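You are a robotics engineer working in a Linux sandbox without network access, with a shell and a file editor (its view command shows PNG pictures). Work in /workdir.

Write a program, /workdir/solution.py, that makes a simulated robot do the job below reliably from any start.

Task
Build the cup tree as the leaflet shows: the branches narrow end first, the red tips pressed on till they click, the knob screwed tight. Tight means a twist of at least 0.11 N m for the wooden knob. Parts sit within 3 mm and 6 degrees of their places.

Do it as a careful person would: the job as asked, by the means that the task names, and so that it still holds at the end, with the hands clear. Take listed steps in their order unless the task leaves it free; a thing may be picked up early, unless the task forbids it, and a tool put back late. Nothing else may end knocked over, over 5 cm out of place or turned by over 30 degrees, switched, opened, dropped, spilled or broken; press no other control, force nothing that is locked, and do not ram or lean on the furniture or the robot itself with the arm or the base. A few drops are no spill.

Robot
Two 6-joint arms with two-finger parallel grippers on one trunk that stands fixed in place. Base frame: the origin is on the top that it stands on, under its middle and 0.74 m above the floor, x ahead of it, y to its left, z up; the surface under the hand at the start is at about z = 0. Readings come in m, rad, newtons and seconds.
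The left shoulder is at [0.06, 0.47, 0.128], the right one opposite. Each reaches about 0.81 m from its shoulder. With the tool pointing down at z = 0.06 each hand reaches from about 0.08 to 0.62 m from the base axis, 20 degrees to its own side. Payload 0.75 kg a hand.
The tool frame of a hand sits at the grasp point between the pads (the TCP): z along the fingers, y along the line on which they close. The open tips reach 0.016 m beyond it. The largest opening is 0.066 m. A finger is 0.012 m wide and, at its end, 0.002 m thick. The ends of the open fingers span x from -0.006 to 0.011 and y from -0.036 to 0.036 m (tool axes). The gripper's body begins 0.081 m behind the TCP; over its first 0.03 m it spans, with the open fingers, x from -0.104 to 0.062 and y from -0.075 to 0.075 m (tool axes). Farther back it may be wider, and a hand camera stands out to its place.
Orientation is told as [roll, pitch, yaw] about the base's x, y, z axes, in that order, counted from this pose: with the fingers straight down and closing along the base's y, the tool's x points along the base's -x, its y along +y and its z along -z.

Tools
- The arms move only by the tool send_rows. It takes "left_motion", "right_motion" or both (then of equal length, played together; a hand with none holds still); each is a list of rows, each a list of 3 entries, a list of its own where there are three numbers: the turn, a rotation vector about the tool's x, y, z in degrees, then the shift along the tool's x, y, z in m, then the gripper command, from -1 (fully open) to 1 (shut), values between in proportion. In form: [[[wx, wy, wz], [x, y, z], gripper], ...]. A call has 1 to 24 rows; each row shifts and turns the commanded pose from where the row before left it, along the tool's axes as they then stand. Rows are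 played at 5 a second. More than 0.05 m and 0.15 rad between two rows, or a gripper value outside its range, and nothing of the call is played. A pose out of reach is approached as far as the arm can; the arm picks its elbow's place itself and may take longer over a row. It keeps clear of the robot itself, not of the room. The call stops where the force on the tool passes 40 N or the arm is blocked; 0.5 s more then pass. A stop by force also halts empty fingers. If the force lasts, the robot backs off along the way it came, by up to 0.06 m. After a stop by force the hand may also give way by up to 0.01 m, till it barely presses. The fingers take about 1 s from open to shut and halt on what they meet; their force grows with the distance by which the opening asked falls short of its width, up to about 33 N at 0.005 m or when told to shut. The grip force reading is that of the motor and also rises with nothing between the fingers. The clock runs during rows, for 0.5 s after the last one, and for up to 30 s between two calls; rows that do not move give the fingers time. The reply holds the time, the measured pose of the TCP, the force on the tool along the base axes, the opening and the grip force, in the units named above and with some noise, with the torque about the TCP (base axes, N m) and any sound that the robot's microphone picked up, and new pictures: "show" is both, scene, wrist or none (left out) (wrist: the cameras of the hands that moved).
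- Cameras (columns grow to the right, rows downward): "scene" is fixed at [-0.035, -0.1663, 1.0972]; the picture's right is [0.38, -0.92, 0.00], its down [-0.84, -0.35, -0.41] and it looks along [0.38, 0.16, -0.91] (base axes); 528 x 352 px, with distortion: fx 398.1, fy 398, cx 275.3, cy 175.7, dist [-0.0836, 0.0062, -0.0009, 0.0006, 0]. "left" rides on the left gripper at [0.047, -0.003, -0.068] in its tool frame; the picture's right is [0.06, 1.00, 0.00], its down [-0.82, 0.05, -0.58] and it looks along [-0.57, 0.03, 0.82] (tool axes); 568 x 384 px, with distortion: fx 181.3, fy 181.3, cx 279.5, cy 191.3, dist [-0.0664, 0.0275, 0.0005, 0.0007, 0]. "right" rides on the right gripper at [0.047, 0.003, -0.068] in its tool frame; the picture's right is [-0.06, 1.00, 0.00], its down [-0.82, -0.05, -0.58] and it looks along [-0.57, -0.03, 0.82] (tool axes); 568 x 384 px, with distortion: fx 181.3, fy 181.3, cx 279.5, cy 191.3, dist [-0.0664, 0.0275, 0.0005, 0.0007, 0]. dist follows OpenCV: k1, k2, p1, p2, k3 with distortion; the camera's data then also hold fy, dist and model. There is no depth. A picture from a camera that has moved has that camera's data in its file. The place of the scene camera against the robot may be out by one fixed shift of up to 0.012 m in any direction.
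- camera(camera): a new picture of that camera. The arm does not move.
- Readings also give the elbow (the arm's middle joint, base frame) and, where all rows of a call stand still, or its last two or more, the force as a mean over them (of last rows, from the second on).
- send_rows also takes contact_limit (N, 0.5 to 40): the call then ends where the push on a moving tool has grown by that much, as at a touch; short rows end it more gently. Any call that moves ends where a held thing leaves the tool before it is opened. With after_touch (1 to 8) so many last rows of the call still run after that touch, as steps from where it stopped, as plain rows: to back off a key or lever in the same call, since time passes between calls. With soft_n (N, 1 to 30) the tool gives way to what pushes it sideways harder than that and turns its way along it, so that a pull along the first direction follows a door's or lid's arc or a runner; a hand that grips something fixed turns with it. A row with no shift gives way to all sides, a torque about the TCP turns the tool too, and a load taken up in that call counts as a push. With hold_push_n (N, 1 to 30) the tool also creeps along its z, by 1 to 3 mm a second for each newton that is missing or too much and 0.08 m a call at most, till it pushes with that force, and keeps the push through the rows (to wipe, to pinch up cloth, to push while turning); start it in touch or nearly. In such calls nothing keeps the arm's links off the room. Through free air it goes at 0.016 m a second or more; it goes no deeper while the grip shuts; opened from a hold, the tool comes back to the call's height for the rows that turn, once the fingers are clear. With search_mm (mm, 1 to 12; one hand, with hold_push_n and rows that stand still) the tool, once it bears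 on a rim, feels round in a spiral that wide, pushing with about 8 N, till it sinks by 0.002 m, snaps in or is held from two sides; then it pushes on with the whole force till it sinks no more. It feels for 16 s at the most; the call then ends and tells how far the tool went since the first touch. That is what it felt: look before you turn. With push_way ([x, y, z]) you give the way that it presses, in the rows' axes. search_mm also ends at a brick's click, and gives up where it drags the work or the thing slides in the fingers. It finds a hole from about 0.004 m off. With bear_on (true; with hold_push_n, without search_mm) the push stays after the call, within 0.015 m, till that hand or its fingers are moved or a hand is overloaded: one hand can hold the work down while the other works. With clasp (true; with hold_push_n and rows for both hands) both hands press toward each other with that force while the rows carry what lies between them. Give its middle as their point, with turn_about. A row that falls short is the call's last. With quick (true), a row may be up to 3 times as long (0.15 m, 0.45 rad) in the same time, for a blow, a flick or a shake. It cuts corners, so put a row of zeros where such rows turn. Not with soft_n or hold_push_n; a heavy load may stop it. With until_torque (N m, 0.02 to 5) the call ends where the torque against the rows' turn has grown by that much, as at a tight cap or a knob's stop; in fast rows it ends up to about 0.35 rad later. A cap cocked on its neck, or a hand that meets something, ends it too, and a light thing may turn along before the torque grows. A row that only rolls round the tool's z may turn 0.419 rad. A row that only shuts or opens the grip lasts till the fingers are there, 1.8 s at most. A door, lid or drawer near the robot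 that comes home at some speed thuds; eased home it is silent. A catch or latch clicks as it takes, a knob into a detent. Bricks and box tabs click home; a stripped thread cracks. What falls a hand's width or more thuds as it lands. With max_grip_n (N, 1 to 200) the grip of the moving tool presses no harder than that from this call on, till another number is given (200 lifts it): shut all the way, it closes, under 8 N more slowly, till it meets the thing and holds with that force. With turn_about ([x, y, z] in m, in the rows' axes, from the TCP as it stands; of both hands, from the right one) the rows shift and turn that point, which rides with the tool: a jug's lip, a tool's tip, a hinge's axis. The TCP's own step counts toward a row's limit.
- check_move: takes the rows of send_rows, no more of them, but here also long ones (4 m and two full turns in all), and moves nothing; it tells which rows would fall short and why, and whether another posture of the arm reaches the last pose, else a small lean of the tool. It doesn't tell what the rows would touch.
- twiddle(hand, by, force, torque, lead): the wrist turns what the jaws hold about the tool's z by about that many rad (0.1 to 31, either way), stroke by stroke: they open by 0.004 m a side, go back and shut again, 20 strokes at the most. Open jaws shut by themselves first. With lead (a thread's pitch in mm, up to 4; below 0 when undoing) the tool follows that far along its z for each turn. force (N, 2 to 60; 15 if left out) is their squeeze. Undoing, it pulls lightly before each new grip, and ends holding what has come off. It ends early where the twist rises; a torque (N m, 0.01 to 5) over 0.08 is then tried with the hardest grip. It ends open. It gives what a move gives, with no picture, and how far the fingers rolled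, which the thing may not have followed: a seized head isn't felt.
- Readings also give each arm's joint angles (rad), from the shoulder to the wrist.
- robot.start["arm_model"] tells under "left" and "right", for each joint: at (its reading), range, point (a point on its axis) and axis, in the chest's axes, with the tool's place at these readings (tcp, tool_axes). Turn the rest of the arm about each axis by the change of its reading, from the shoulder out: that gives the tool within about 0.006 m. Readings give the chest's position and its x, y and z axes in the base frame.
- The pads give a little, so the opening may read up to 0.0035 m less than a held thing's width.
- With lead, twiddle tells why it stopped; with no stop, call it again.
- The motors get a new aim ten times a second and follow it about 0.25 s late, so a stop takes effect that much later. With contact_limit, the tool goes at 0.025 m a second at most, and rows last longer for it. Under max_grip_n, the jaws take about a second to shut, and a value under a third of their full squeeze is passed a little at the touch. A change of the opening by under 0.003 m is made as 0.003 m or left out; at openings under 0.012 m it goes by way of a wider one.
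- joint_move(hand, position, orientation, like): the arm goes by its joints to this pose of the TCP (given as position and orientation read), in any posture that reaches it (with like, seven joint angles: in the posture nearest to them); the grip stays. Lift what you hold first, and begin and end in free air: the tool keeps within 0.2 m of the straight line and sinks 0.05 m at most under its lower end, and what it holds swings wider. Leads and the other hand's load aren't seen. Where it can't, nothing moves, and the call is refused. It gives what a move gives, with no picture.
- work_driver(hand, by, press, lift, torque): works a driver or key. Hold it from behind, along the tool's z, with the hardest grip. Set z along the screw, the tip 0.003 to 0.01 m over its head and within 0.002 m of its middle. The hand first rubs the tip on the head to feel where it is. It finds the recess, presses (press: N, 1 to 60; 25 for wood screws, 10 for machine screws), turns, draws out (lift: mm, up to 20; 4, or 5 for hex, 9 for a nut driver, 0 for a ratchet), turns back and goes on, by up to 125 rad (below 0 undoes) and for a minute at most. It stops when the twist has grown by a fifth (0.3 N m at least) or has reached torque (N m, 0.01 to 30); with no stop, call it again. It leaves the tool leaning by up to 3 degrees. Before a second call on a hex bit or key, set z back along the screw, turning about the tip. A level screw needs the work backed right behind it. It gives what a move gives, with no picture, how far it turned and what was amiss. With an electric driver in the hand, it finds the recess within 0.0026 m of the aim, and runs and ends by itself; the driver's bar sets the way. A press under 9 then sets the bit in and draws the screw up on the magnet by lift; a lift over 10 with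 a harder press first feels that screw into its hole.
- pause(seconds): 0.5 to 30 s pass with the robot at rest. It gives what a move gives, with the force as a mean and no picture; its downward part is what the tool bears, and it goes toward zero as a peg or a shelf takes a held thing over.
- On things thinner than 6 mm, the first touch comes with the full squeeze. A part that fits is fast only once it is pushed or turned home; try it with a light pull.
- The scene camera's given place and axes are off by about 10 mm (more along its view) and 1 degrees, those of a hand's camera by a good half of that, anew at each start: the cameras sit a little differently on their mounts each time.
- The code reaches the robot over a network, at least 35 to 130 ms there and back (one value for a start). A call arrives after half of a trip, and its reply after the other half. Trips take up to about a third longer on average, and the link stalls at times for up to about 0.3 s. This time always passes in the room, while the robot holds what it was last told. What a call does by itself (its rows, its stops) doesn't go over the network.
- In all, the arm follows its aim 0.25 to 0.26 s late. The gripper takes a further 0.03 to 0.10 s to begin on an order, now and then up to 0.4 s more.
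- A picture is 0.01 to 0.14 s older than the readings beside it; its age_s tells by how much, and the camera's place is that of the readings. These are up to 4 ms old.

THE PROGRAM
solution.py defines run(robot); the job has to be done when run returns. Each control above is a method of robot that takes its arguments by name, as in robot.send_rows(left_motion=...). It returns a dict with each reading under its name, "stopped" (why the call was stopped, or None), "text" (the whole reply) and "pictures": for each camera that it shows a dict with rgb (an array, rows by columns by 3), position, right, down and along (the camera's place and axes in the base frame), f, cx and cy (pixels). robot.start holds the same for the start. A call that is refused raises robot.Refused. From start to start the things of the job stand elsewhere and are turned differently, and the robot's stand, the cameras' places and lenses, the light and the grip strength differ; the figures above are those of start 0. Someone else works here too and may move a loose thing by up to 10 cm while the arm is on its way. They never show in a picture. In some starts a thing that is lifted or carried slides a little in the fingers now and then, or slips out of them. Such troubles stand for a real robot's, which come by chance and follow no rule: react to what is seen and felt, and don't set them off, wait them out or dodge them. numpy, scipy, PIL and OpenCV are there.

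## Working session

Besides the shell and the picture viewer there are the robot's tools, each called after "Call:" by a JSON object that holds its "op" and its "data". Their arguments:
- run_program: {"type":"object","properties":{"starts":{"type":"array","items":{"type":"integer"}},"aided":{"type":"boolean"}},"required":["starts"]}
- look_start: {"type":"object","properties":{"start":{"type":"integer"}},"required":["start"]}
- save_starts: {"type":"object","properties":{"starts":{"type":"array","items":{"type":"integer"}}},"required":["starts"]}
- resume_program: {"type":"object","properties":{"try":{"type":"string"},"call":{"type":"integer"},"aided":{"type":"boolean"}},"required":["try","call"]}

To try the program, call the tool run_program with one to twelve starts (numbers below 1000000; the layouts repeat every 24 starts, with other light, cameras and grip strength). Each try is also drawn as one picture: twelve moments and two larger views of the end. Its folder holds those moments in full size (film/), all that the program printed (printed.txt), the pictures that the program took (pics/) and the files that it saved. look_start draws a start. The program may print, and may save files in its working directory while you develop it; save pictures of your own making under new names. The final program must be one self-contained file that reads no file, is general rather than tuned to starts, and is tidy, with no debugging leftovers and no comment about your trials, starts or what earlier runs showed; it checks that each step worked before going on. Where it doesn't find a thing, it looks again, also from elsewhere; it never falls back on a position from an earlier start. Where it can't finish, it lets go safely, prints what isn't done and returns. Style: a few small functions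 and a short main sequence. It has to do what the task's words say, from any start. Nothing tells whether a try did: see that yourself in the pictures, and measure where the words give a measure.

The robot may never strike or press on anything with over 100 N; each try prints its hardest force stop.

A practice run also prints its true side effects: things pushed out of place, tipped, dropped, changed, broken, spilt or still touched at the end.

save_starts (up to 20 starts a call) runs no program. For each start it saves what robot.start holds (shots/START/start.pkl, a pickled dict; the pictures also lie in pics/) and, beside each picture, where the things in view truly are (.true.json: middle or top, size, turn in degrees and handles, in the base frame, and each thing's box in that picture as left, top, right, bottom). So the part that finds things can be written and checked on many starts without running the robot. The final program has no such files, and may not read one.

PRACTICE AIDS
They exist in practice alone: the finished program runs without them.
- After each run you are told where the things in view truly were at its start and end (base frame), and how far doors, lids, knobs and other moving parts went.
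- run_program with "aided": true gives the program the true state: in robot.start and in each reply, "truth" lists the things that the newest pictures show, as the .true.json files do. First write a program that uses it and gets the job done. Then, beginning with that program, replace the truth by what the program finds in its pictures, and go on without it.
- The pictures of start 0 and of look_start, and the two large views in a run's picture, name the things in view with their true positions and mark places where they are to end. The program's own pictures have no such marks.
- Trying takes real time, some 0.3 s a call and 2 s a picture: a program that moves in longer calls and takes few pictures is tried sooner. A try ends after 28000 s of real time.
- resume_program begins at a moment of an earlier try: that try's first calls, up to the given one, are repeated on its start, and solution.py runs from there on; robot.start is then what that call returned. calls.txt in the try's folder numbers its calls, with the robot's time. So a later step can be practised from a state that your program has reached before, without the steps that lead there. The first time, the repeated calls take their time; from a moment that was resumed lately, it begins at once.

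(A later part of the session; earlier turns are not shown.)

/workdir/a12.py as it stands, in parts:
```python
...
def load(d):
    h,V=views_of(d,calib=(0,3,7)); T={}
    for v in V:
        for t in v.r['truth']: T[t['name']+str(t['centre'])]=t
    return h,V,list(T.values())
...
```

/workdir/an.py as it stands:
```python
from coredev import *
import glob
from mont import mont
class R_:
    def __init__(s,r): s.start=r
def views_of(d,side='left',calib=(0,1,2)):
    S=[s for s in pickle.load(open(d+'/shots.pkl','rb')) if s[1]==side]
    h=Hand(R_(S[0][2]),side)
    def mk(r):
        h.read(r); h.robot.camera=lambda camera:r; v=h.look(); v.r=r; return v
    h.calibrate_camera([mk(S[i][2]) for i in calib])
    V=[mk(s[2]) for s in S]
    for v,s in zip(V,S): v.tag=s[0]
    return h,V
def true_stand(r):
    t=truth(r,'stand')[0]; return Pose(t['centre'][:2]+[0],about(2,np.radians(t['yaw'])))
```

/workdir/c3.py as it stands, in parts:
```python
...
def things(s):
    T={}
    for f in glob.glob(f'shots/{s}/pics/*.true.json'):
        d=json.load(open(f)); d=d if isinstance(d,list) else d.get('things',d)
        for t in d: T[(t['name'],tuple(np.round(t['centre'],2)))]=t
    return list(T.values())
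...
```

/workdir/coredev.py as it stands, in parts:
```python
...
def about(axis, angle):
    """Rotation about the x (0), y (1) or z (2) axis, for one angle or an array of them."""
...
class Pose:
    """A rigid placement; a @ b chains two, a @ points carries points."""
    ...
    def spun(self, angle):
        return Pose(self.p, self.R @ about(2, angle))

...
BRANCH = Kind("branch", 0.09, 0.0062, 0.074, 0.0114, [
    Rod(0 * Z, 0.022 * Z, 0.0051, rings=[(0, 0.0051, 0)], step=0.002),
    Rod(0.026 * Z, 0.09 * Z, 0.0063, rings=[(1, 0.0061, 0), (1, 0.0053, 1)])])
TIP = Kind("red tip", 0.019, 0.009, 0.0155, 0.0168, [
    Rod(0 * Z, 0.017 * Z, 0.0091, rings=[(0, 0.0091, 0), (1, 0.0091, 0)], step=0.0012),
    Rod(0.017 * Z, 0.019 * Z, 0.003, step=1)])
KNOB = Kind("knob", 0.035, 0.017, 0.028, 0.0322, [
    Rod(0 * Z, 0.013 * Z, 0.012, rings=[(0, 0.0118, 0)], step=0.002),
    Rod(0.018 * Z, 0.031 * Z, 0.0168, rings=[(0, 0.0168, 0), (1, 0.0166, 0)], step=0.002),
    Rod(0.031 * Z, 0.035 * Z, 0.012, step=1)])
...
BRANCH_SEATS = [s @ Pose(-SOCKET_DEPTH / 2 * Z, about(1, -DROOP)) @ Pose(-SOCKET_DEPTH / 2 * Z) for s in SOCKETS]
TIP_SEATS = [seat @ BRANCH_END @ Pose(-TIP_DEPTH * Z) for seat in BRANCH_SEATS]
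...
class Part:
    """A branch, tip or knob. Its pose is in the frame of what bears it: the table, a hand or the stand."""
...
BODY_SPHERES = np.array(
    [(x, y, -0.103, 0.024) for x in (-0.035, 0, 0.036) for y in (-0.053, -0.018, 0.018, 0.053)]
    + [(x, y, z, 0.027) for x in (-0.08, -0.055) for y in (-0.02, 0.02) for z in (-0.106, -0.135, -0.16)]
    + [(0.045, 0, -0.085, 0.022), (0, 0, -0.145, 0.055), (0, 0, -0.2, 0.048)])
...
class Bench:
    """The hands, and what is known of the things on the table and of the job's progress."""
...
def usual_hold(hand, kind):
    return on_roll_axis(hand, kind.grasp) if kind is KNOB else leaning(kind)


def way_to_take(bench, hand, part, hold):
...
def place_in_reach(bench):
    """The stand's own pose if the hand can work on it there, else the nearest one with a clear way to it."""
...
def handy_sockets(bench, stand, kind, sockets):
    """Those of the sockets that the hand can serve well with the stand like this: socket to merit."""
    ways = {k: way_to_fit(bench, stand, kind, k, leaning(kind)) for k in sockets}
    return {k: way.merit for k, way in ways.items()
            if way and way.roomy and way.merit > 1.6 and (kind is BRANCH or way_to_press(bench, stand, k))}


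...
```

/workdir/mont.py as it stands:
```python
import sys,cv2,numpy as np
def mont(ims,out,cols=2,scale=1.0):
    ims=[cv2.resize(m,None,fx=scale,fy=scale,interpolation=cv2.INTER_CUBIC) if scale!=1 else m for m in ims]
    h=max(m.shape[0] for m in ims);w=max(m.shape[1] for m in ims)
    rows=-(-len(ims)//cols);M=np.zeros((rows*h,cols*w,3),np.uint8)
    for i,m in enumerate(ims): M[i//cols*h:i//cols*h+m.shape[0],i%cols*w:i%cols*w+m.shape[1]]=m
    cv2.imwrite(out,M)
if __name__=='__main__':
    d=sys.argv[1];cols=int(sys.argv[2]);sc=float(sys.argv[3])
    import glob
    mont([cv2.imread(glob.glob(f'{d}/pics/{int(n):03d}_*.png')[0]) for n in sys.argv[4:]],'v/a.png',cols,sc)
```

```bash
cd /workdir && cat src/j_knob.py src/z_main.py src/dev.py ex/main.py; cat lg.sh lg2.sh sh.py ed.py; ls ex
```

```text
# ------------------------------------------------------------------ the knob

THREAD_PITCH, STROKE_START, STROKE_END = 0.00125, 2.8, -2.5
SEATING_TORQUE, TIGHT_TORQUE, FINAL_TORQUE = 0.12, 0.2, 0.28
BEARING_FORCE, TEST_PULL = 6, 4
KNOB_OPENING = 0.048


def way_to_screw(bench, stand, hold):
    space = over_post(bench, KNOB_OPENING)
    return best_way(space, stand @ KNOB_SEAT, hold, [0.03 * Z, 0 * Z], ALL_ROUND, lambda tool, q: -0.2 * abs(q[5] - 2.4))


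def twist(hand):
    """The torque with which the hand turns against what it holds."""
    return -np.array(hand.reply[hand.side + "_wrist_torque"]) @ hand.pose.z


def bear_and_turn(hand, rest, angles, force, **options):
    """Roll the wrist through these angles, bearing down on the knob so that the stand stays put."""
    posture = hand.posture_for(rest) + hand.give(PAD, -force * Z)
    return hand.loosely([np.r_[posture[:5], angle] for angle in angles], **options)


def final_twist(hand, rest):
    """Turn on in small steps until the twist is ample, or plainly slight. Returns the most that held for two steps."""
    twists = [0.0]
    for angle in hand.q[5] - 0.025 * np.arange(1, 21):
        bear_and_turn(hand, rest, [angle] * (len(SWINGS) + 1), 2 * BEARING_FORCE)
        twists.append(twist(hand))
        if min(twists[-2:]) > FINAL_TORQUE or len(twists) > 4 and np.mean(twists[-3:]) < SEATING_TORQUE / 2:
            break
    dbg('twists', np.round(twists, 2), round(hand.q[5], 2))  #D
    return np.minimum(twists[1:], twists[:-1]).max()


def stroke(hand, rest):
    """Turn the gripped knob as far as the wrist goes, or until it is tight. True if it is."""
    for _ in range(10):
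        angles = np.arange(hand.q[5], STROKE_END, -0.115)[1:24]
        if len(angles) < 2:
            break
        going = bear_and_turn(hand, rest, angles, BEARING_FORCE, until_torque=TIGHT_TORQUE)
        dbg('stroke', going, mm(hand.pose.p - rest.p), np.round(hand.force, 1), round(twist(hand), 2), round(hand.q[5], 2), hand.opening)  #D
        if (not going or twist(hand) > SEATING_TORQUE) and final_twist(hand, rest) > TIGHT_TORQUE:
            return True
    return False


def start_knob(bench):
    """Set the knob on the stud and give it a first turn. A light pull tells whether the thread has taken."""
    hand = bench.hand
    move_stand(bench, place_in_reach(bench))
    fetch(bench, KNOB)
    way = way_to_screw(bench, bench.stand, hand.part.pose)
    if way is None:
        raise Trouble("the knob cannot be brought to the post")

    def is_on(mouth):
        dbg('knob sunk', mm(sunk(hand, mouth)), np.round(hand.force, 1))  #D
        first = hand.aim[5]
        stroke(hand, hand.pose)
        turned = hand.pose
        hand.nudge(turned, hand.give(PAD, TEST_PULL * Z))
        fast = hand.pose.p[2] - turned.p[2] < 0.002
        dbg('fast', fast, mm(hand.pose.p - turned.p), mm(sunk(hand, mouth)))  #D
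        if fast:
            hand.nudge(turned)
        else:
            hand.roll(first, 0.3)
        return fast

    slide_on(bench, way, lambda: Pose(see_stand(bench)[1] @ (STUD_TOP * Z), bench.stand.R), ENGAGED, is_on)
    bench.knob = Part(KNOB, KNOB_STARTED)
    let_go(hand, 0.02 * Z)


def see_knob(bench):
    """Look at the knob on the post. Returns the middle of its foot."""
    view = bench.hand.look()
    bench.stand = locate_tree(bench, [view], bench.stand, 0.6)
    guess = bench.stand @ bench.knob.pose
    fit = Fit([(view, KNOB.shape, ())], guess, guess.p, freedom([0.002 * X, 0.002 * Y, 0.001 * Z]), (10, 4))
    dbg('knob', round(fit.match, 2), fit.count, mm(bench.stand.inv @ fit.pose.p))  #D
    if fit.match < 0.3 or not shows_colour([view], woodiness, fit.pose @ (KNOB.grasp * Z)):
        raise Trouble("the knob is not on the post")
    return fit.pose.p


def tighten_knob(bench):
    """Screw the knob down stroke by stroke, with a new grip for each, until it is tight."""
    hand, hold = bench.hand, usual_hold(bench.hand, KNOB)
    way = way_to_screw(bench, bench.stand, hold)
    if way is None:
        raise Trouble("the hand cannot get at the knob")
    hand.set_opening(KNOB_OPENING)
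    bench.travel(hand, way.postures[0])
    hand.roll(STROKE_START, 0.4)
    facing = about(2, (hand.pose @ hold).yaw)
    for strokes in range(14):
        if strokes % 3 == 0:
            rest = Pose(see_knob(bench), facing) @ hold.inv
            hand.creep(rest, -Z, PAD)
        hand.set_opening(0)
        if abs(hand.opening - KNOB.width) > 0.004:
            raise Trouble("the fingers did not close on the knob")
        bench.tight = stroke(hand, rest)
        hand.nudge(hand.pose)
        if bench.tight:
            return let_go(hand, 0.03 * Z)
        sink = min(THREAD_PITCH * (STROKE_START - hand.q[5]) / (2 * np.pi), bench.knob.pose.p[2] - POST_TOP)
        bench.knob.pose, rest = bench.knob.pose + -sink * Z, rest + -sink * Z
        hand.set_opening(KNOB_OPENING)
        hand.roll(STROKE_START, 0.4)
        hand.nudge(rest)
    raise Trouble("the knob does not get tight")


# ------------------------------------------------------------------- the job

ALL_SOCKETS, ROUNDS = set(range(4)), 10


def left_to_do(bench):
    jobs = [(4 - len(bench.branches), "%d of the branches not in"), (4 - len(bench.clicked), "%d of the red tips not pressed on")]
    return [words % count for count, words in jobs if count] + ["the knob not tight"] * (not bench.tight)


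def build(bench):
    move_stand(bench, place_in_reach(bench))
    while len(bench.branches) < 4:
        fit_branch(bench, next_socket(bench, BRANCH, ALL_SOCKETS - set(bench.branches)))
    while len(bench.clicked) < 4:
        k = next_socket(bench, TIP, ALL_SOCKETS - bench.clicked)
        if k not in bench.tips:
            fit_tip(bench, k)
        if k not in bench.clicked:
            press_tip(bench, k)
    if not bench.knob:
        start_knob(bench)
    tighten_knob(bench)


def back_off(bench):
    """Draw the hands back from what they were working on, and up as far as that is plainly clear."""
    for hand in (bench.hand, bench.helper):
        if bench.stand and open_air(hand).clearance(hand.q)[0] < 0:
            if not hand.part:
                hand.set_opening(min(hand.opening + 0.012, FULL_OPENING))
            space = Space(hand.arm, bench.obstacles(), hand.opening, hand.part.spheres if hand.part else ())
            least = min(space.clearance(hand.q)[0] - 0.002, ROOM)
            for way in (unit(Z - hand.pose.z), Z, Z, Z, Z, Z):
                postures = hand.arm.through(straight(hand.aimed, hand.aimed + 0.035 * way, 0.012))
                if hand.arm.ease(postures) > 0 and space.clearance(postures[-1])[0] > least:
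                    hand.play(postures[1:])
                if open_air(hand).clearance(hand.q)[0] > 0:
                    break


def attempt(robot, step, *arguments):
    """Take a step. False if it met with trouble."""
    try:
        step(*arguments)
        return True
    except (Trouble, robot.Refused) as trouble:
        print("Trouble:", trouble)
        dbg("Trouble:", trouble)  #D
        return False


def run(robot):
    bench = Bench(robot)
    for _ in range(ROUNDS):
        surveyed = attempt(robot, survey, bench)
        if surveyed and not left_to_do(bench):
            break
        if not (surveyed and attempt(robot, build, bench)):
            attempt(robot, back_off, bench)
    attempt(robot, put_away, bench)
    attempt(robot, bench.park, bench.hand)
    print("Not done: " + ", ".join(left_to_do(bench)) if left_to_do(bench) else "The cup tree is built.")


# ---- dev only
import pickle
np.set_printoptions(suppress=True, linewidth=200)
SH=[]
def mm(v,k=1): return np.round(1000*np.asarray(v),k)
def deg(v): return np.round(np.degrees(v),1)
def truth(r,name): return [t for t in r.get('truth',[]) if name in t['name']]
def notes(r): return [l for l in r['text'].split('\n') if not any(l.startswith(a) for a in('time','left_','right_','chest','left joints','right joints','stops so far'))]
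class Spy:
    def __init__(s,robot): s.r=robot; s.start=robot.start; s.Refused=robot.Refused; s.last=robot.start; s.n=0; s.tag=''; s.truth=robot.start.get('truth',[]); s.moves=[]; SPY[0]=s
    def __getattr__(s,name):
        def call(**k):
            r=getattr(s.r,name)(**k); s.n+=1
            if name=='camera':
                s.truth=r.get('truth',[]); SH.append((f'{s.tag}#{s.n}',k['camera'],{**{a:b for a,b in s.last.items() if a!='pictures'},**r}))
            elif name!='check_move':
                s.last=r; t=notes(r)
                if t: dbg('   NOTE',name,[x[:230] for x in t])
            return r
        return call
def save(extra=None):
    pickle.dump(SH,open('shots.pkl','wb')); pickle.dump(extra,open('log.pkl','wb'))
def frame(z,xhint):
    z=unit(z); y=unit(np.cross(z,xhint)); return np.c_[np.cross(y,z),y,z]
def sph(az,tilt): az,tilt=np.radians([az,tilt]); return np.array([np.sin(tilt)*np.cos(az),np.sin(tilt)*np.sin(az),np.cos(tilt)])
def viewpose(target,az,tilt,dist,row=150):
    v=-sph(az,tilt); R=frame(v,sph(az,tilt+90))@about(1,np.arctan2(0.57,0.82)+np.arctan((row-191)/181.))
    return Pose(np.asarray(target)-v*dist-R@[0.047,0,-0.068],R)
def jump(h,goal): return h.play(h.arc(h.arm.joints(h.aim),h.arm.joints(goal)))
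def draw(view,shape,pose,blockers=(),box=(190,0,190,260),sc=3,img=None):
    x,y,w,h=box
    if img is None:
        img=cv2.resize(view.rgb[y:y+h,x:x+w,::-1],None,fx=sc,fy=sc,interpolation=cv2.INTER_CUBIC); img=(255*(np.clip(img,0,255)/255.)**0.7).astype(np.uint8)
    for q in (outline(view,shape,pose,blockers)[1]-[x,y]+.5)*sc-.5: cv2.circle(img,tuple(int(round(a)) for a in q),1,(0,0,255),-1)
    return img
MOVES=[]
def _hook():
    old=Hand.play
    def play(h,postures,**k):
        ok=old(h,postures,**k); MOVES.append((h.side,h.reply['time'],h.aim.copy(),h.q.copy(),np.r_[h.force,h.reply[h.side+'_wrist_torque']],ok,dict(k))); return ok
    Hand.play=play
_hook()
def save(extra=None):
    pickle.dump(SH,open('shots.pkl','wb')); pickle.dump(extra,open('log.pkl','wb')); pickle.dump(MOVES,open('moves.pkl','wb'))
def resumed(robot):
    robot=Spy(robot); r=robot.pause(seconds=.5); robot.start={**r,'pictures':{s:robot.camera(camera=s)['pictures'][s] for s in('left','right')}}; return robot

SPY=[None]
LOG=open('dbg.txt','a')
def dbg(*a):
    s=SPY[0]
    if s: print(f'[{s.n}]',*a,file=LOG,flush=True)
    else: print(*a)
SEEN=[]
def _hook2():
    global see_stand
    old=see_stand
    def see_stand(bench,*a,**k):
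        h=bench.hand; before=bench.stand
        try: return old(bench,*a,**k)
        finally: SEEN.append(dict(i=len(SH)-1,camera=(h.camera.p,h.camera.R),offsets=h.arm.offsets.copy(),bias=(h.arm.bias.p,h.arm.bias.R),part=h.part and (h.part.kind.name,h.part.pose.p,h.part.pose.R),stand=(before.p,before.R),branches={k:(b.pose.p,b.pose.R) for k,b in bench.branches.items()}))
_hook2()
def save(extra=None):
    for n,v in dict(shots=SH,log=extra,moves=MOVES,seen=SEEN).items(): pickle.dump(v,open(n+'.pkl','wb'))
def dump_things(things): return [('B',t.pose.p,t.pose.R,t.size) if isinstance(t,Block) else ('R',t.start,t.end,t.radius) for t in things]
def load_things(L): return [Block(Pose(t[1],t[2]),t[3]) if t[0]=='B' else Rod(*t[1:]) for t in L]
def _hook3():
    old=Space.route
    def route(s,a,b):
        try: return old(s,a,b)
        except Trouble:
            pickle.dump((s.arm.mirror,s.arm.offsets,s.arm.bias.p,s.arm.bias.R,s.spheres,dump_things(s.obstacles),a,b),open('route.pkl','wb')); raise
    Space.route=route
_hook3()
_run=run
def run(robot):
    import traceback
    robot=Spy(robot)
    try: _run(robot)
    except Exception: t=traceback.format_exc(); dbg(t); print(t.strip().split('\n')[-1])
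    finally: save()
#!/bin/bash
# lg.sh RUN [extra grep -v patterns]: the short log
d=$(ls -d runs/$1* | head -1); shift
a=(); for p in "$@"; do a+=(-e "$p"); done
grep -v -e '  feed' -e '\] hold' -e 'see branch' -e '\] stand' -e 'spot \[0. 0. 0.\]' -e '^  File' -e '^    ' -e '\] found' -e '\] branches' "${a[@]}" $d/dbg.txt | cut -c1-170
#!/bin/bash
# very short log
for d in $(ls -d runs/$1*); do echo "== $d"; grep -e 'Trouble' -e 'CLICK' -e '\] peck' -e '\] bring' -e 'twists' -e '\] fast' -e 'NOTE' -e 'Error' -e '\] tree' -e '\] expect' $d/dbg.txt | grep -v -e "heard: snap'" -e 'torque grew' | sed -e 's/  */ /g' -e 's/\[ /[/g' | cut -c1-${2:-130} | awk '{printf "%s | ", $0} END {print ""}'; done
import pickle,sys,cv2,numpy as np
from mont import mont
def load(d):
    import glob
    return pickle.load(open(glob.glob(f'runs/{d}*/shots.pkl')[0],'rb'))
if __name__=='__main__':
    S=load(sys.argv[1]);cols=int(sys.argv[2]);sc=float(sys.argv[3]);x,y,w,h=map(int,sys.argv[4].split(','))
    idx=[int(a) for a in sys.argv[5:]] or range(len(S))
    ims=[]
    for i in idx:
        tag,cam,r=S[i];m=np.ascontiguousarray(r['pictures'][cam]['rgb'][y:y+h,x:x+w,::-1])
        m=cv2.resize(m,None,fx=sc,fy=sc,interpolation=cv2.INTER_CUBIC)
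        cv2.putText(m,f'{i} {tag}',(2,12),0,0.45,(0,255,255),1);ims.append(m)
    mont(ims,'v/a.png',cols)
class F:
    def __init__(s,n): import glob; s.p=glob.glob('/workdir/src/'+n+'*')[0]; s.s=open(s.p).read()
    def rep(s,a,b):
        assert s.s.count(a)==1,(s.s.count(a),a); s.s=s.s.replace(a,b); return s.w()
    def cut(s,a,b,new):
        i=s.s.index(a); j=s.s.index(b,i) if b else len(s.s); s.s=s.s[:i]+new+s.s[j:]; return s.w()
    def w(s): open(s.p,'w').write(s.s); return s
appr.py
common.py
common2.py
depth.py
dith.py
e1.py
e10.py
e11.py
e2.py
e3.py
e4.py
e5.py
e6.py
e7.py
e8.py
e9.py
knob.py
main.py
shake.py
twist.py
```

```bash
cd /workdir && cat d5.py c8.py c3.py d2.py; ls runs | tail -40; ls shots | head -40; nproc
```

```text
from c8 import *
from c3 import things
import glob
for d in sorted(glob.glob('runs/04[01]*')):
    s=int(d.split('start')[1]); T=things(s%24); k=[t for t in T if 'knob' in t['name']]
    k=np.array(k[0]['centre'][:2]) if k else np.zeros(2)
    V=calibrated_views(d,0,23)
    c=TABLE.find(woodiness(TABLE.colours(V,.024)),disc(.016),disc(.034),.3,.04)
    L=[p for p in spot_leaflets(V,TABLE) if p.p[0]>.4]
    print(s,[(int(1000*norm(p.p[:2]-k)),round(float(p.score),2),round(float(on_table(V,KNOB,p).match),2)) for p in c][:5],[(np.round(l.inv@np.r_[k,0],2)[:2].tolist()) for l in L][:1])
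from an import *
import sys
def calibrated_views(d,lo,hi):
    S=pickle.load(open(d+'/shots.pkl','rb')); e=pickle.load(open(d+'/seen.pkl','rb'))[0]
    h=Hand(R_(S[0][2]),'left'); h.camera=Pose(*e['camera']); h.arm.offsets=e['offsets']; h.arm.bias=Pose(*e['bias']); V=[]
    for tag,cam,r in S:
        if cam=='left' and lo<=int(tag.split('#')[1])<=hi:
            h.read(r); h.robot.camera=lambda camera:r; V.append(h.look()); V[-1].r=r
    return V
if __name__=='__main__':
    V=calibrated_views('runs/035_start1',308,336); print(len(V))
    C=Chart((0.3, 0.05), 0.45, 0.005); print(spot_stand(V[:5],C).p,spot_stand(V,C).p)
    print([(np.round(p.p,3),round(p.score,2)) for p in C.find(darkness(C.colours(V,.005)),disc(.065),disc(.085),.15,.05)])
    ims=[cv2.resize(v.rgb[...,::-1].astype(np.uint8),None,fx=.6,fy=.6) for v in V[:5]]
    V=calibrated_views('runs/035_start16',0,23); red=redness(TABLE.colours(V,.012)); print([(np.round(p.p,3),round(p.score,2)) for p in TABLE.find(red,disc(.009),disc(.022),.15,.016)])
    for p in ([.271,.083,.012],[.469,.047,.012],[.274,.125,.012]): print([ (round(redness(sample(tint(v),v.project(np.array(p)[None,None]))).item(),1),round(unit(v.pose.p-p)[2],2)) for v in V if v.shows(v.project(np.array([p])))[0]])
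    m=np.nan_to_num(red)[170:300,190:320]; ims.append(cv2.resize(cv2.cvtColor((255*m).astype(np.uint8),cv2.COLOR_GRAY2BGR),ims[0].shape[1::-1]))
    mont(ims,'v/a.png',3)
import json,glob,numpy as np
def things(s):
    T={}
    for f in glob.glob(f'shots/{s}/pics/*.true.json'):
        d=json.load(open(f)); d=d if isinstance(d,list) else d.get('things',d)
        for t in d: T[(t['name'],tuple(np.round(t['centre'],2)))]=t
    return list(T.values())
if __name__=='__main__':
  for s in range(24):
    T=things(s); st=[t for t in T if 'stand' in t['name']][0]; p=np.array(st['centre'][:2])
    d=lambda n:sorted(int(1000*np.linalg.norm(np.array(t['centre'][:2])-p)) for t in T if n in t['name'])
    lf=[t for t in T if 'leaflet' in t['name'] and t['centre'][1]>-.2]
    print(s,np.round(p,2),'L',round(np.linalg.norm(p-[.06,.47]),3),'R',round(np.linalg.norm(p-[.06,-.47]),3),'tips',d('cap'),'knob',d('knob'),'br',d('steel')[:1],'leaf dx',[round(t['centre'][0]-p[0],2) for t in lf],'tube',d('tube')[:1])
import pickle,sys,glob,numpy as np
from coredev import *
d=glob.glob(f'runs/{sys.argv[1]}*')[0]
M=pickle.load(open(d+'/moves.pkl','rb')); 
T={int(l.split()[0]):float(l.split()[1]) for l in open(d+'/calls.txt') if l[0].isdigit()}
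a,b=T[int(sys.argv[2])],T[int(sys.argv[3])]
for s,t,aim,q,f,ok,k in M:
    L=Linkage(s)
    if a-.1<=t<=b+.1 or (len(sys.argv)>4 and not ok): e,w,p,R=L.links(q); print(round(t,1),s[0],'tcp',mm(p,0),'lag',mm(L.tool(aim).p-p,0),'z',np.round(R[:,2],2),'el',mm(e,0),'wr',mm(w,0),np.round(f[:3],0),ok,k)
028_start4
028_start7
029_start0
029_start4
030_start0
030_start3
031_start13
031_start3
032_start0
032_start13
033_start0
033_start13
034_start13
034_start7
035_start1
035_start14
035_start16
035_start18
036_start14
036_start18
037_start14
038_start14
039_start13
039_start14
040_start102
040_start103
040_start104
040_start105
040_start106
040_start107
041_start108
041_start110
041_start111
041_start113
041_start115
041_start116
041_start117
041_start118
041_start119
041_start122
0
1
10
11
12
13
14
15
16
17
18
19
2
20
21
22
23
24
25
26
27
28
29
3
30
31
32
33
34
35
36
37
38
39
4
5
6
7
8
9
2
```

```bash
cd /workdir && python3 d5.py 2>&1 | cut -c1-220; python3 c3.py | cut -c1-160; cat runs/041_start116/dbg.txt | grep -e found -e Trouble | cut -c1-200
```

```text
102 [(16, 0.74, 0.68), (630, 0.49, 0.41), (365, 0.47, 0.47), (313, 0.46, 0.44), (487, 0.37, 0.28)] [[-0.09, -0.26]]
103 [(10, 0.77, 0.71), (331, 0.48, 0.46), (267, 0.46, 0.45), (403, 0.41, 0.44), (717, 0.41, 0.5)] [[-0.06, -0.15]]
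104 [(12, 0.8, 0.68), (271, 0.46, 0.43), (229, 0.46, 0.44), (804, 0.4, 0.44), (365, 0.33, 0.38)] [[-0.2, -0.06]]
105 [(7, 0.78, 0.66), (293, 0.47, 0.46), (270, 0.45, 0.44), (704, 0.44, 0.44), (393, 0.37, 0.42)] [[-0.15, -0.12]]
106 [(7, 0.72, 0.71), (365, 0.48, 0.45), (626, 0.42, 0.65), (615, 0.41, 0.43), (408, 0.41, 0.42)] [[-0.14, -0.36]]
107 [(14, 0.6, 0.6), (528, 0.47, 0.42), (541, 0.45, 0.37), (487, 0.38, 0.42), (29, 0.38, 0.5)] [[-0.06, -0.28]]
108 [(7, 0.67, 0.59), (353, 0.45, 0.37), (302, 0.41, 0.41), (344, 0.39, 0.4), (659, 0.33, 0.43)] [[-0.1, -0.17]]
110 [(3, 0.8, 0.67), (184, 0.47, 0.38), (65, 0.46, 0.34), (531, 0.41, 0.36), (842, 0.32, 0.32)] [[-0.09, -0.08]]
111 [(3, 0.69, 0.65), (461, 0.48, 0.48), (411, 0.47, 0.42), (559, 0.45, 0.4), (248, 0.36, 0.47)] [[-0.17, -0.34]]
113 [(11, 0.77, 0.62), (376, 0.46, 0.42), (294, 0.45, 0.35), (377, 0.39, 0.39), (710, 0.39, 0.41)] [[-0.13, -0.25]]
115 [(6, 0.79, 0.69), (297, 0.48, 0.53), (284, 0.47, 0.49), (726, 0.35, 0.45), (388, 0.32, 0.61)] [[-0.18, -0.11]]
116 [(18, 0.64, 0.53), (418, 0.47, 0.45), (532, 0.45, 0.4), (558, 0.32, 0.34)] [[0.09, -0.31]]
117 [(5, 0.68, 0.59), (325, 0.47, 0.42), (402, 0.44, 0.46), (662, 0.37, 0.42), (348, 0.35, 0.38)] [[-0.17, -0.21]]
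118 [(14, 0.78, 0.68), (312, 0.46, 0.51), (314, 0.45, 0.47), (679, 0.43, 0.43), (220, 0.43, 0.46)] [[-0.15, -0.1]]
119 [(6, 0.76, 0.67), (253, 0.46, 0.46), (320, 0.45, 0.44), (644, 0.38, 0.43), (166, 0.32, 0.64)] [[-0.21, -0.18]]
122 [(8, 0.77, 0.59), (333, 0.44, 0.38), (368, 0.44, 0.42), (629, 0.41, 0.33), (315, 0.39, 0.35)] [[-0.11, -0.17]]
0 [0.22 0.17] L 0.341 R 0.663 tips [163, 164, 170, 181] knob [184] br [187] leaf dx [np.float64(0.36)] tube [404]
1 [0.16 0.13] L 0.352 R 0.613 tips [112, 216, 219, 274] knob [332] br [193] leaf dx [] tube [419]
2 [0.34 0.12] L 0.442 R 0.655 tips [107, 163, 166, 194] knob [151] br [214] leaf dx [] tube [354]
3 [0.26 0.1 ] L 0.418 R 0.604 tips [153, 163, 169, 202] knob [265] br [225] leaf dx [] tube [381]
4 [0.29 0.11] L 0.428 R 0.62 tips [142, 161, 177, 188] knob [139] br [160] leaf dx [np.float64(0.28)] tube [387]
5 [0.19 0.12] L 0.371 R 0.607 tips [121, 177, 181, 197] knob [332] br [198] leaf dx [np.float64(0.37)] tube [362]
6 [0.29 0.04] L 0.49 R 0.556 tips [141, 145, 156, 183] knob [197] br [252] leaf dx [] tube [317]
7 [0.37 0.17] L 0.431 R 0.715 tips [134, 144, 232, 245] knob [174] br [127] leaf dx [] tube [453]
8 [0.22 0.15] L 0.36 R 0.636 tips [187, 218, 275, 313] knob [135] br [171] leaf dx [] tube [426]
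9 [0.27 0.16] L 0.38 R 0.662 tips [151, 196, 281, 288] knob [160] br [127] leaf dx [] tube [436]
10 [0.34 0.13] L 0.435 R 0.664 tips [182, 201, 205, 286] knob [208] br [156] leaf dx [np.float64(0.25)] tube [414]
11 [0.19 0.12] L 0.374 R 0.602 tips [145, 181, 185, 255] knob [404] br [201] leaf dx [] tube [400]
12 [0.14 0.16] L 0.324 R 0.631 tips [202, 247, 308, 399] knob [352] br [239] leaf dx [] tube [400]
13 [ 0.22 -0.02] L 0.518 R 0.476 tips [120, 172, 215, 228] knob [240] br [213] leaf dx [np.float64(0.34)] tube [258]
14 [0.37 0.03] L 0.535 R 0.588 tips [110, 129, 162, 263] knob [142] br [217] leaf dx [np.float64(0.25)] tube [315]
15 [0.24 0.07] L 0.435 R 0.571 tips [144, 181, 187, 216] knob [249] br [238] leaf dx [] tube [353]
16 [0.22 0.28] L 0.254 R 0.762 tips [150, 162, 203, 338] knob [210] br [147] leaf dx [np.float64(0.38)] tube [995]
17 [0.22 0.12] L 0.388 R 0.61 tips [103, 130, 137, 216] knob [175] br [204] leaf dx [] tube [398]
18 [0.4  0.23] L 0.413 R 0.776 tips [173, 175, 190, 289] knob [122] br [150] leaf dx [] tube [465]
19 [0.25 0.2 ] L 0.325 R 0.701 tips [114, 135, 231, 280] knob [158] br [155] leaf dx [] tube [435]
20 [0.3  0.12] L 0.419 R 0.641 tips [129, 135, 174, 242] knob [347] br [130] leaf dx [] tube [405]
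21 [0.28 0.15] L 0.385 R 0.659 tips [167, 205, 259, 289] knob [198] br [144] leaf dx [np.float64(0.35)] tube [432]
22 [0.33 0.22] L 0.368 R 0.742 tips [121, 136, 195, 259] knob [137] br [187] leaf dx [np.float64(0.26)] tube [943]
23 [0.16 0.06] L 0.424 R 0.539 tips [174, 242, 245, 333] knob [203] br [212] leaf dx [] tube [345]
[23] found [('bra', 0.199, 0.29), ('bra', 0.244, 0.281), ('bra', 0.289, 0.27), ('bra', 0.334, 0.26), ('red', 0.322, 0.005), ('red', 0.166, 0.113), ('red', 0.25, -0.034), ('red', 0.322, -0.109), ('kno'
[509] Trouble: the red tip does not go on
[534] found [('red', 0.322, -0.109), ('kno', 0.189, 0.308)] [[0.51, 0.2], [0.56, -0.55]]
[671] Trouble: the left hand was stopped
[700] found [('kno', 0.337, 0.272)] [[0.51, 0.2], [0.56, -0.56]]
[700] Trouble: neither hand can get at the knob
[723] found [('kno', 0.337, 0.271)] [[0.51, 0.2], [0.56, -0.55]]
[723] Trouble: neither hand can get at the knob
[745] found [('kno', 0.332, 0.253)] [[0.51, 0.2], [0.56, -0.55]]
[750] Trouble: the knob is not where it was
[780] found [('kno', 0.337, 0.271)] [[0.51, 0.21], [0.56, -0.55]]
[780] Trouble: neither hand can get at the knob
[803] found [('kno', 0.337, 0.272)] [[0.51, 0.2], [0.56, -0.56]]
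[803] Trouble: neither hand can get at the knob
[825] found [('kno', 0.337, 0.271)] [[0.51, 0.2], [0.56, -0.55]]
[825] Trouble: neither hand can get at the knob
[848] found [('kno', 0.337, 0.272)] [[0.51, 0.2], [0.56, -0.55]]
[848] Trouble: neither hand can get at the knob
[870] found [('kno', 0.337, 0.271)] [[0.51, 0.2], [0.56, -0.55]]
[870] Trouble: neither hand can get at the knob
```

View /workdir/shots/20/pics/000_scene.png

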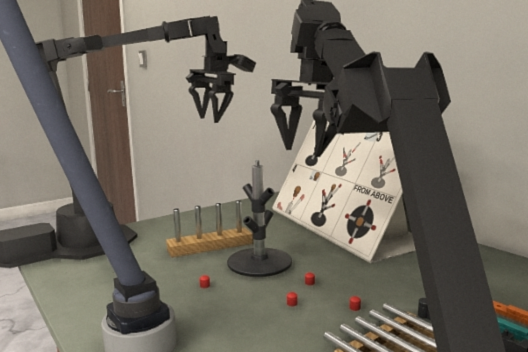

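```bash
cd /workdir && cat an.py b2.py | head -80; ls *.py; cat runs/041_start108/dbg.txt | grep -e found -e Trouble -e locate -e '\] tree' | cut -c1-200
```

```text
from coredev import *
import glob
from mont import mont
class R_:
    def __init__(s,r): s.start=r
def views_of(d,side='left',calib=(0,1,2)):
    S=[s for s in pickle.load(open(d+'/shots.pkl','rb')) if s[1]==side]
    h=Hand(R_(S[0][2]),side)
    def mk(r):
        h.read(r); h.robot.camera=lambda camera:r; v=h.look(); v.r=r; return v
    h.calibrate_camera([mk(S[i][2]) for i in calib])
    V=[mk(s[2]) for s in S]
    for v,s in zip(V,S): v.tag=s[0]
    return h,V
def true_stand(r):
    t=truth(r,'stand')[0]; return Pose(t['centre'][:2]+[0],about(2,np.radians(t['yaw'])))
from an import *
def seen_of(d):
    S=pickle.load(open(d+'/shots.pkl','rb')); E=pickle.load(open(d+'/seen.pkl','rb')); out=[]
    for e in E:
        r=S[e['i']][2]; h=Hand(R_(S[0][2]),'left'); h.camera=Pose(*e['camera']); h.arm.offsets=e['offsets']; h.arm.bias=Pose(*e['bias'])
        h.read(r); h.robot.camera=lambda camera:r; v=h.look(); v.r=r; v.e=e; v.h=h
        v.hold=e['part'] and Pose(*e['part'][1:]); v.stand=Pose(*e['stand']); out.append(v)
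    return out
if __name__=='__main__':
  res=collections.defaultdict(list)
  for d in sorted(glob.glob('runs/025*')):
    for v in seen_of(d):
        k=v.e['k']; ts=true_stand(v.r)
        b=[t for t in truth(v.r,'steel branch') if t['centre'][2]>0.09]
        if not b: continue
        tc=(ts@SOCKETS[k]).inv@np.array(b[0]['centre'])
        ec=v.tool@v.hold@(0.045*Z); bl=placed(BRANCH.shape,v.tool@v.hold)
        o=[]
        def ev(name,p): e=(p@SOCKETS[k]).inv@ec-tc; res[name].append(e); o.append(f'{name} {mm(e)}')
        ev('arm',v.stand)
        for name,sz,st in (('z1.5',.0015,.008),('z.3',.0003,.008),('z0t0',.00005,.001)):
            f=Fit([(v,STAND,bl)],v.stand,v.stand@STAND_MIDDLE,freedom([0.003*X,0.003*Y,sz*Z],[st*X,st*Y,0.02*Z])); ev(name,f.pose)
        print(d[-2:],k,*o,'dz',mm(ec[2]-b[0]['centre'][2]))
  for n,e in res.items(): print(n,mm(np.mean(e,0)),mm(np.std(e,0)))
a1.py
a10.py
a11.py
a12.py
a13.py
a14.py
a15.py
a16.py
a17.py
a18.py
a19.py
a2.py
a3.py
a4.py
a5.py
a6.py
a7.py
a8.py
a9.py
an.py
b1.py
b2.py
b3.py
b4.py
b5.py
b6.py
b7.py
c1.py
c2.py
c3.py
c4.py
c5.py
c6.py
c7.py
c8.py
c9.py
core.py
coredev.py
d1.py
d2.py
d3.py
d4.py
d5.py
ed.py
fing.py
fing2.py
fit0.py
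fit1.py
fit2.py
good_dev_040.py
good_dev_041.py
kin.py
mont.py
sh.py
solution.py
vis.py
[23] found [('bra', 0.291, 0.337), ('bra', 0.337, 0.337), ('bra', 0.384, 0.337), ('bra', 0.43, 0.337), ('red', 0.301, 0.272), ('red', 0.364, 0.059), ('red', 0.442, 0.11), ('red', 0.523, 0.266), ('kno'
[155] locate 0.53 [133.5 159.1   0. ] 103.1
[262] locate 0.55 [129.9 162.7   0. ] -15.8
[510] locate 0.5 [130.1 163.6   0. ] -15.8
[537] locate 0.51 [129.7 163.5   0. ] -16.1
[563] locate 0.49 [129.1 164.    0. ] -16.2
[602] locate 0.28 [683.9  30.1   0. ] 42.2
[602] Trouble: the stand is not where it should be
[624] locate 0.25 [672.5  34.    0. ] 43.3
[624] Trouble: the stand is not where it should be
[647] locate 0.61 [126.8 165.4   0. ] -23.5
[647] tree [0.58, 0.56, 0.52, 0.49]
[647] found [] [[0.57, 0.19], [0.58, -0.51]]
```

```bash
cd /workdir && cat c4.py | head -60; python3 - <<'E'
from c3 import things
for t in things(20): print({k:v for k,v in t.items() if k not in('box','handles')})
E
```

```text
from b2 import *
import sys
for d in sys.argv[1:]:
    S=pickle.load(open(d+'/shots.pkl','rb')); e=pickle.load(open(d+'/seen.pkl','rb'))[0]
    h=Hand(R_(S[0][2]),'left'); h.camera=Pose(*e['camera']); h.arm.offsets=e['offsets']; h.arm.bias=Pose(*e['bias']); V=[]
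    for s in S[:11]:
        h.read(s[2]); h.robot.camera=lambda camera:s[2]; V.append(h.look())
    st=Pose(*e['first']); print(d,[round(float(fit_in_socket([(v.moved_to(st.inv@v.pose),[]) for v in V],k).match),2) for k in range(4)])
{'name': 'cup tree stand', 'centre': [0.298, 0.125, 0.106], 'size': [0.13, 0.13, 0.211], 'yaw': 11.0, 'tilt': 0, 'foot_top_z': [0.0, 0.211]}
{'name': 'steel branch', 'centre': [0.199, 0.284, 0.051], 'size': [0.013, 0.013, 0.09], 'yaw': -104.0, 'tilt': 0, 'foot_top_z': [0.006, 0.096]}
{'name': 'steel branch', 'centre': [0.244, 0.273, 0.051], 'size': [0.013, 0.013, 0.09], 'yaw': -104.0, 'tilt': 0, 'foot_top_z': [0.006, 0.096]}
{'name': 'steel branch', 'centre': [0.289, 0.262, 0.051], 'size': [0.013, 0.013, 0.09], 'yaw': -104.0, 'tilt': 0, 'foot_top_z': [0.006, 0.096]}
{'name': 'steel branch', 'centre': [0.333, 0.251, 0.051], 'size': [0.013, 0.013, 0.09], 'yaw': -104.0, 'tilt': 0, 'foot_top_z': [0.006, 0.096]}
{'name': 'red tip cap', 'centre': [0.164, 0.108, 0.01], 'size': [0.018, 0.018, 0.019], 'yaw': 179.0, 'tilt': 0, 'foot_top_z': [0.0, 0.019]}
{'name': 'red tip cap', 'centre': [0.244, -0.041, 0.01], 'size': [0.018, 0.018, 0.019], 'yaw': -176.0, 'tilt': 0, 'foot_top_z': [0.0, 0.019]}
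{'name': 'red tip cap', 'centre': [0.314, -0.117, 0.01], 'size': [0.018, 0.018, 0.019], 'yaw': -169.0, 'tilt': 0, 'foot_top_z': [0.0, 0.019]}
{'name': 'red tip cap', 'centre': [0.317, -0.003, 0.01], 'size': [0.018, 0.018, 0.019], 'yaw': 80.0, 'tilt': 0, 'foot_top_z': [0.0, 0.019]}
{'name': 'wooden knob', 'centre': [0.549, -0.115, 0.018], 'size': [0.034, 0.034, 0.035], 'yaw': -30.0, 'tilt': 0, 'foot_top_z': [0.0, 0.035]}
{'name': 'wooden branch holder', 'centre': [0.266, 0.267, 0.012], 'size': [0.182, 0.048, 0.024], 'yaw': -14.0, 'tilt': 0, 'foot_top_z': [0.0, 0.024]}
{'name': 'long bright tube', 'centre': [0.291, -0.28, 0.022], 'size': [0.22, 0.012, 0.012], 'yaw': -90.0, 'tilt': 0, 'foot_top_z': [0.016, 0.028]}
{'name': 'long bright tube', 'centre': [0.26, -0.28, 0.022], 'size': [0.22, 0.012, 0.012], 'yaw': -90.0, 'tilt': 0, 'foot_top_z': [0.016, 0.028]}
{'name': 'long bright tube', 'centre': [0.322, -0.28, 0.022], 'size': [0.22, 0.012, 0.012], 'yaw': -90.0, 'tilt': 0, 'foot_top_z': [0.016, 0.028]}
{'name': 'long bright tube', 'centre': [0.229, -0.28, 0.022], 'size': [0.22, 0.012, 0.012], 'yaw': -90.0, 'tilt': 0, 'foot_top_z': [0.016, 0.028]}
{'name': 'long bright tube', 'centre': [0.198, -0.28, 0.022], 'size': [0.22, 0.012, 0.012], 'yaw': -90.0, 'tilt': 0, 'foot_top_z': [0.016, 0.028]}
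```

```bash
cd /workdir && cat > feas.py <<'E'
from an import *
import coredev as C
from c3 import things
import sys
class FR:
    def __init__(s,n): s.start=pickle.load(open(f'shots/{n}/start.pkl','rb'))
def bench_of(n):
    T=things(n); b=Bench(FR(n)); P=lambda t,z=0:Pose(t['centre'][:2]+[z],about(2,np.radians(t['yaw'])))
    b.stand=P([t for t in T if 'stand' in t['name']][0])
    h=[t for t in T if 'holder' in t['name']]
    b.holder=P(h[0]) if h else None
    b.loose=[Part(TIP,P(t)) for t in T if 'cap' in t['name']]+[Part(KNOB,P(t)) for t in T if 'wooden knob' in t['name']]+[Part(BRANCH,P(t,.006)) for t in T if 'steel' in t['name']]
    return b
def full(b):
    b.branches={k:Part(BRANCH,BRANCH_SEATS[k]) for k in range(4)}; b.loose=[p for p in b.loose if p.kind is not BRANCH]
if __name__=='__main__':
    B0=C.BODY_SPHERES.copy()
    new=np.vstack([B0,[(-.08,0,z,.027) for z in(-.106,-.135,-.16)]])
    for n in map(int,sys.argv[1:]):
        b=bench_of(n); b.stand=place_in_reach(b); out=[]
        for infl,B in ((0,B0),(.004,new)):
            C.BODY_SPHERES=B+[0,0,0,infl]
            b.branches={k:Part(BRANCH,BRANCH_SEATS[k]) for k in range(4)}; b.tips={k:Part(TIP,TIP_SEATS[k]) for k in range(4)}; b.loose=[p for p in b.loose if p.kind is not BRANCH]
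            print(n,infl,''.join(str(len(handy_sockets(b,b.stand.spun(y),TIP,{0,1,2,3}))) for y in np.radians(np.arange(0,180,15))),''.join(str(len(handy_sockets(b,b.stand.spun(y),BRANCH,{0,1,2,3}))) for y in np.radians(np.arange(0,180,15))),
              [ (lambda w: round(float(w.merit),1) if w else None)(way_to_take(b,b.hand,p,usual_hold(b.hand,p.kind))) for p in b.loose],flush=True)
E
time python3 feas.py 0 2 13 14 16 20 23
```

```text
0 0 312333312333 312443322344 [2.3, 2.3, 2.3, 2.3, 3.0]
0 0.004 312333312333 312443322344 [2.3, 2.3, 2.3, 2.3, 3.0]
2 0 223332222222 233332223332 [2.3, 0.7, None, 2.4, None]
2 0.004 223332222222 233332223332 [2.3, 0.3, None, 2.4, None]
13 0 112221111221 122221112221 [None, None, 2.5, 2.5, 3.1]
13 0.004 112221111221 122221112221 [None, None, 2.5, 2.5, 3.1]
14 0 222222223222 223222233322 [None, None, 2.5, None, None]
14 0.004 222222223222 223222233322 [None, None, 2.4, None, None]
16 0 433344322234 433344432344 [2.5, 2.3, 2.3, 2.5, 3.1]
16 0.004 433344322234 433344432344 [2.5, 2.3, 2.3, 2.5, 3.1]
20 0 223322123222 333332333323 [None, 2.4, 1.2, None, None]
20 0.004 223322123222 333332333323 [None, 2.4, 1.2, None, None]
23 0 222222121222 222222222222 [2.5, 2.3, None, 2.5, None]
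23 0.004 222222121222 222222222222 [2.5, 2.3, None, 2.5, None]
real	0m34.069s
user	0m34.152s
sys	0m0.032s
```

```bash
cd /workdir && for d in runs/03[5-9]* runs/04*; do echo "== $d: $(grep -c '\] hold' $d/dbg.txt) $(grep '\] hold' $d/dbg.txt | awk '$4>$3+0.1 && $6==1 {print $1,$3,$4,$5}' | tr '\n' '|')"; done | cut -c1-250; cat runs/041_start110/*.txt | grep -i -e slip -e 'slid' | head
```

```text
== runs/035_start1: 33 [190] 0.33 0.77 0.78|[307] 0.58 0.68 0.71|[414] 0.57 0.78 0.78|[515] 0.42 0.58 0.58|
== runs/035_start14: 6 
== runs/035_start16: 33 [233] 0.51 0.83 0.83|
== runs/035_start18: 33 [244] 0.33 0.82 0.83|
== runs/036_start14: 0 
== runs/036_start18: 3 
== runs/037_start14: 3 
== runs/038_start14: 0 
== runs/039_start13: 35 [248] 0.52 0.82 0.83|[514] 0.35 0.81 0.82|
== runs/039_start14: 62 [299] 0.64 0.76 0.76|[504] 0.13 0.26 0.27|[523] 0.25 0.59 0.58|[551] 0.44 0.66 0.67|[785] 0.65 0.85 0.84|
== runs/040_start102: 35 [214] 0.64 0.78 0.78|[464] 0.69 0.8 0.8|
== runs/040_start103: 37 [78] 0.68 0.8 0.8|[216] 0.62 0.81 0.79|[295] 0.64 0.81 0.81|
== runs/040_start104: 35 [121] 0.61 0.77 0.77|[180] 0.67 0.82 0.83|[564] 0.46 0.57 0.58|
== runs/040_start105: 35 [276] 0.6 0.83 0.83|[330] 0.64 0.79 0.79|[419] 0.48 0.8 0.8|[506] 0.28 0.8 0.81|[541] 0.62 0.77 0.77|
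== runs/040_start106: 33 [201] 0.63 0.81 0.81|[250] 0.69 0.82 0.82|[401] 0.22 0.69 0.77|[456] 0.32 0.61 0.61|[483] 0.43 0.61 0.62|
== runs/040_start107: 37 [109] 0.58 0.74 0.74|[248] 0.69 0.8 0.81|[399] 0.67 0.8 0.82|
== runs/041_start108: 33 [119] 0.51 0.68 0.69|[280] 0.72 0.85 0.85|[334] 0.15 0.32 0.32|[341] 0.32 0.77 0.78|[458] 0.38 0.59 0.59|
== runs/041_start110: 39 [148] 0.43 0.67 0.76|[332] 0.55 0.66 0.67|[388] 0.56 0.69 0.68|[465] 0.62 0.83 0.83|
== runs/041_start111: 37 [448] 0.5 0.77 0.78|
== runs/041_start113: 35 [191] 0.66 0.77 0.76|[193] 0.72 0.84 0.84|[252] 0.45 0.78 0.78|[396] 0.65 0.77 0.77|[427] 0.7 0.81 0.81|
== runs/041_start115: 35 [317] 0.63 0.82 0.82|
== runs/041_start116: 40 [34] 0.6 0.72 0.73|[113] 0.59 0.72 0.73|[367] 0.18 0.51 0.7|[561] 0.68 0.8 0.8|[631] 0.39 0.74 0.74|
== runs/041_start117: 35 [207] 0.26 0.79 0.81|[417] 0.14 0.78 0.82|[450] 0.35 0.8 0.81|[511] 0.25 0.6 0.58|[542] 0.38 0.66 0.67|
== runs/041_start118: 33 [211] 0.69 0.8 0.8|[328] 0.47 0.75 0.77|
== runs/041_start119: 35 [313] 0.65 0.78 0.79|
== runs/041_start122: 39 [205] 0.37 0.68 0.67|[207] 0.69 0.79 0.79|[349] 0.63 0.75 0.76|[354] 0.69 0.81 0.81|[398] 0.67 0.78 0.79|[583] 0.42 0.64 0.65|
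```

```bash
cd /workdir && ls runs/041_start110 runs/041_start110/film | head -40; grep '\] hold' runs/041_start118/dbg.txt | cut -c1-120 | head -70
```

```text
runs/041_start110:
calls.txt
dbg.txt
film
film.png
log.pkl
moves.pkl
pics
printed.txt
seen.pkl
shots.pkl
solution.py

runs/041_start110/film:
00_0s.png
01_55s.png
02_94s.png
03_150s.png
04_241s.png
05_334s.png
06_511s.png
07_672s.png
08_830s.png
09_1024s.png
10_1196s.png
11_1422s.png
[39] hold 0.72 0.77 0.77 1 [27.3 -0.6 72.9] [ 0.1  0.  -0.1] 20.2
[41] hold 0.69 0.72 0.73 2 [27.4 -0.9 73. ] [ 0.1 -0.4 -0.1] 20.3
[44] hold 0.69 0.7 0.72 3 [27.4 -1.  72.9] [ 0.2 -0.3 -0.1] 20.3
[74] hold 0.74 0.8 0.8 1 [29.4 -0.5 74.5] [ 0.1 -0.  -0.1] 20.4
[76] hold 0.73 0.75 0.66 2 [28.9 -0.4 74.5] [-0.9  0.1  3.7] 20.0
[78] hold 0.71 0.73 0.72 3 [28.6 -0.5 77.4] [-0.3 -0.1  0.3] 19.9
[109] hold 0.81 0.82 0.82 1 [31.7  0.4 75.5] [ 0.  -0.   0.4] 21.8
[111] hold 0.72 0.73 0.77 2 [31.8  0.3 75.4] [ 0.1 -0.  -0.2] 21.8
[117] hold 0.76 0.77 0.77 3 [32.   0.3 75.3] [ 0.3 -0.  -0.3] 21.9
[171] hold 0.76 0.8 0.8 1 [30.7  0.1 75.2] [-0.  -0.   0.8] 21.8
[173] hold 0.75 0.75 0.77 2 [30.8  0.1 75.3] [0.1 0.  0.3] 22.0
[176] hold 0.75 0.75 0.76 3 [30.9  0.  75.3] [ 0.2 -0.2 -0.1] 22.2
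[211] hold 0.69 0.8 0.8 1 [10.7  0.1 25.3] [ 0.1 -0.  -0.1] 18.4
[213] hold 0.76 0.8 0.78 2 [10.9  0.1 25.2] [ 0.5 -0.  -0.2] 19.3
[215] hold 0.77 0.78 0.77 3 [11.1  0.1 25.1] [ 0.5 -0.  -0.4] 20.1
[229] hold 0.78 0.79 0.77 4 [11.2  0.1 25. ] [ 0.3  0.1 -0.2] 20.8
[270] hold 0.73 0.8 0.81 1 [ 8.8  0.2 25.3] [0.3 0.  0.2] 19.2
[272] hold 0.81 0.83 0.82 2 [ 8.6  0.2 25.6] [-0.2  0.   0.4] 19.9
[274] hold 0.8 0.8 0.81 3 [ 8.7  0.2 25.6] [ 0.2 -0.  -0.1] 20.1
[287] hold 0.81 0.82 0.81 4 [ 8.7  0.2 25.6] [ 0.1 -0.1  0. ] 20.4
[328] hold 0.47 0.75 0.77 1 [13.4  0.2 18.3] [-0.1  0.2  0.1] 36.2
[330] hold 0.77 0.8 0.78 2 [13.1  0.2 19.1] [-0.5 -0.   1.1] 36.7
[358] hold 0.73 0.8 0.79 1 [ 9.9  0.  24.6] [-0.3  0.   0.6] 20.0
[361] hold 0.8 0.8 0.66 2 [10.7  0.  24.2] [0.1 0.1 1.9] 21.2
[365] hold 0.79 0.79 0.65 3 [11.1  0.  25.6] [-0.2  0.   0.3] 21.6
[377] hold 0.81 0.83 0.7 4 [10.9  0.1 26. ] [-0.2  0.1  0.4] 20.5
[435] hold 0.75 0.8 0.79 1 [ 7.8  0.1 20.6] [-0.4  0.   0.5] 19.2
[437] hold 0.82 0.83 0.8 2 [ 7.8  0.2 20.8] [-0.  -0.   0.2] 19.7
[441] hold 0.79 0.79 0.79 3 [ 7.8  0.2 20.8] [0.1 0.  0. ] 19.7
[451] hold 0.75 0.82 0.78 4 [ 7.7  0.2 20.9] [ 0.9  0.  -0.8] 20.0
[484] hold 0.56 0.63 0.62 1 [ 0.8  0.2 36.6] [-0.1 -0.   0.1] 0.1
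[487] hold 0.66 0.67 0.64 2 [ 0.7  0.1 36.7] [-0.1 -0.1  0.2] -0.1
[489] hold 0.66 0.67 0.66 3 [ 0.6  0.1 36.7] [-0. -0.  0.] -0.4
```

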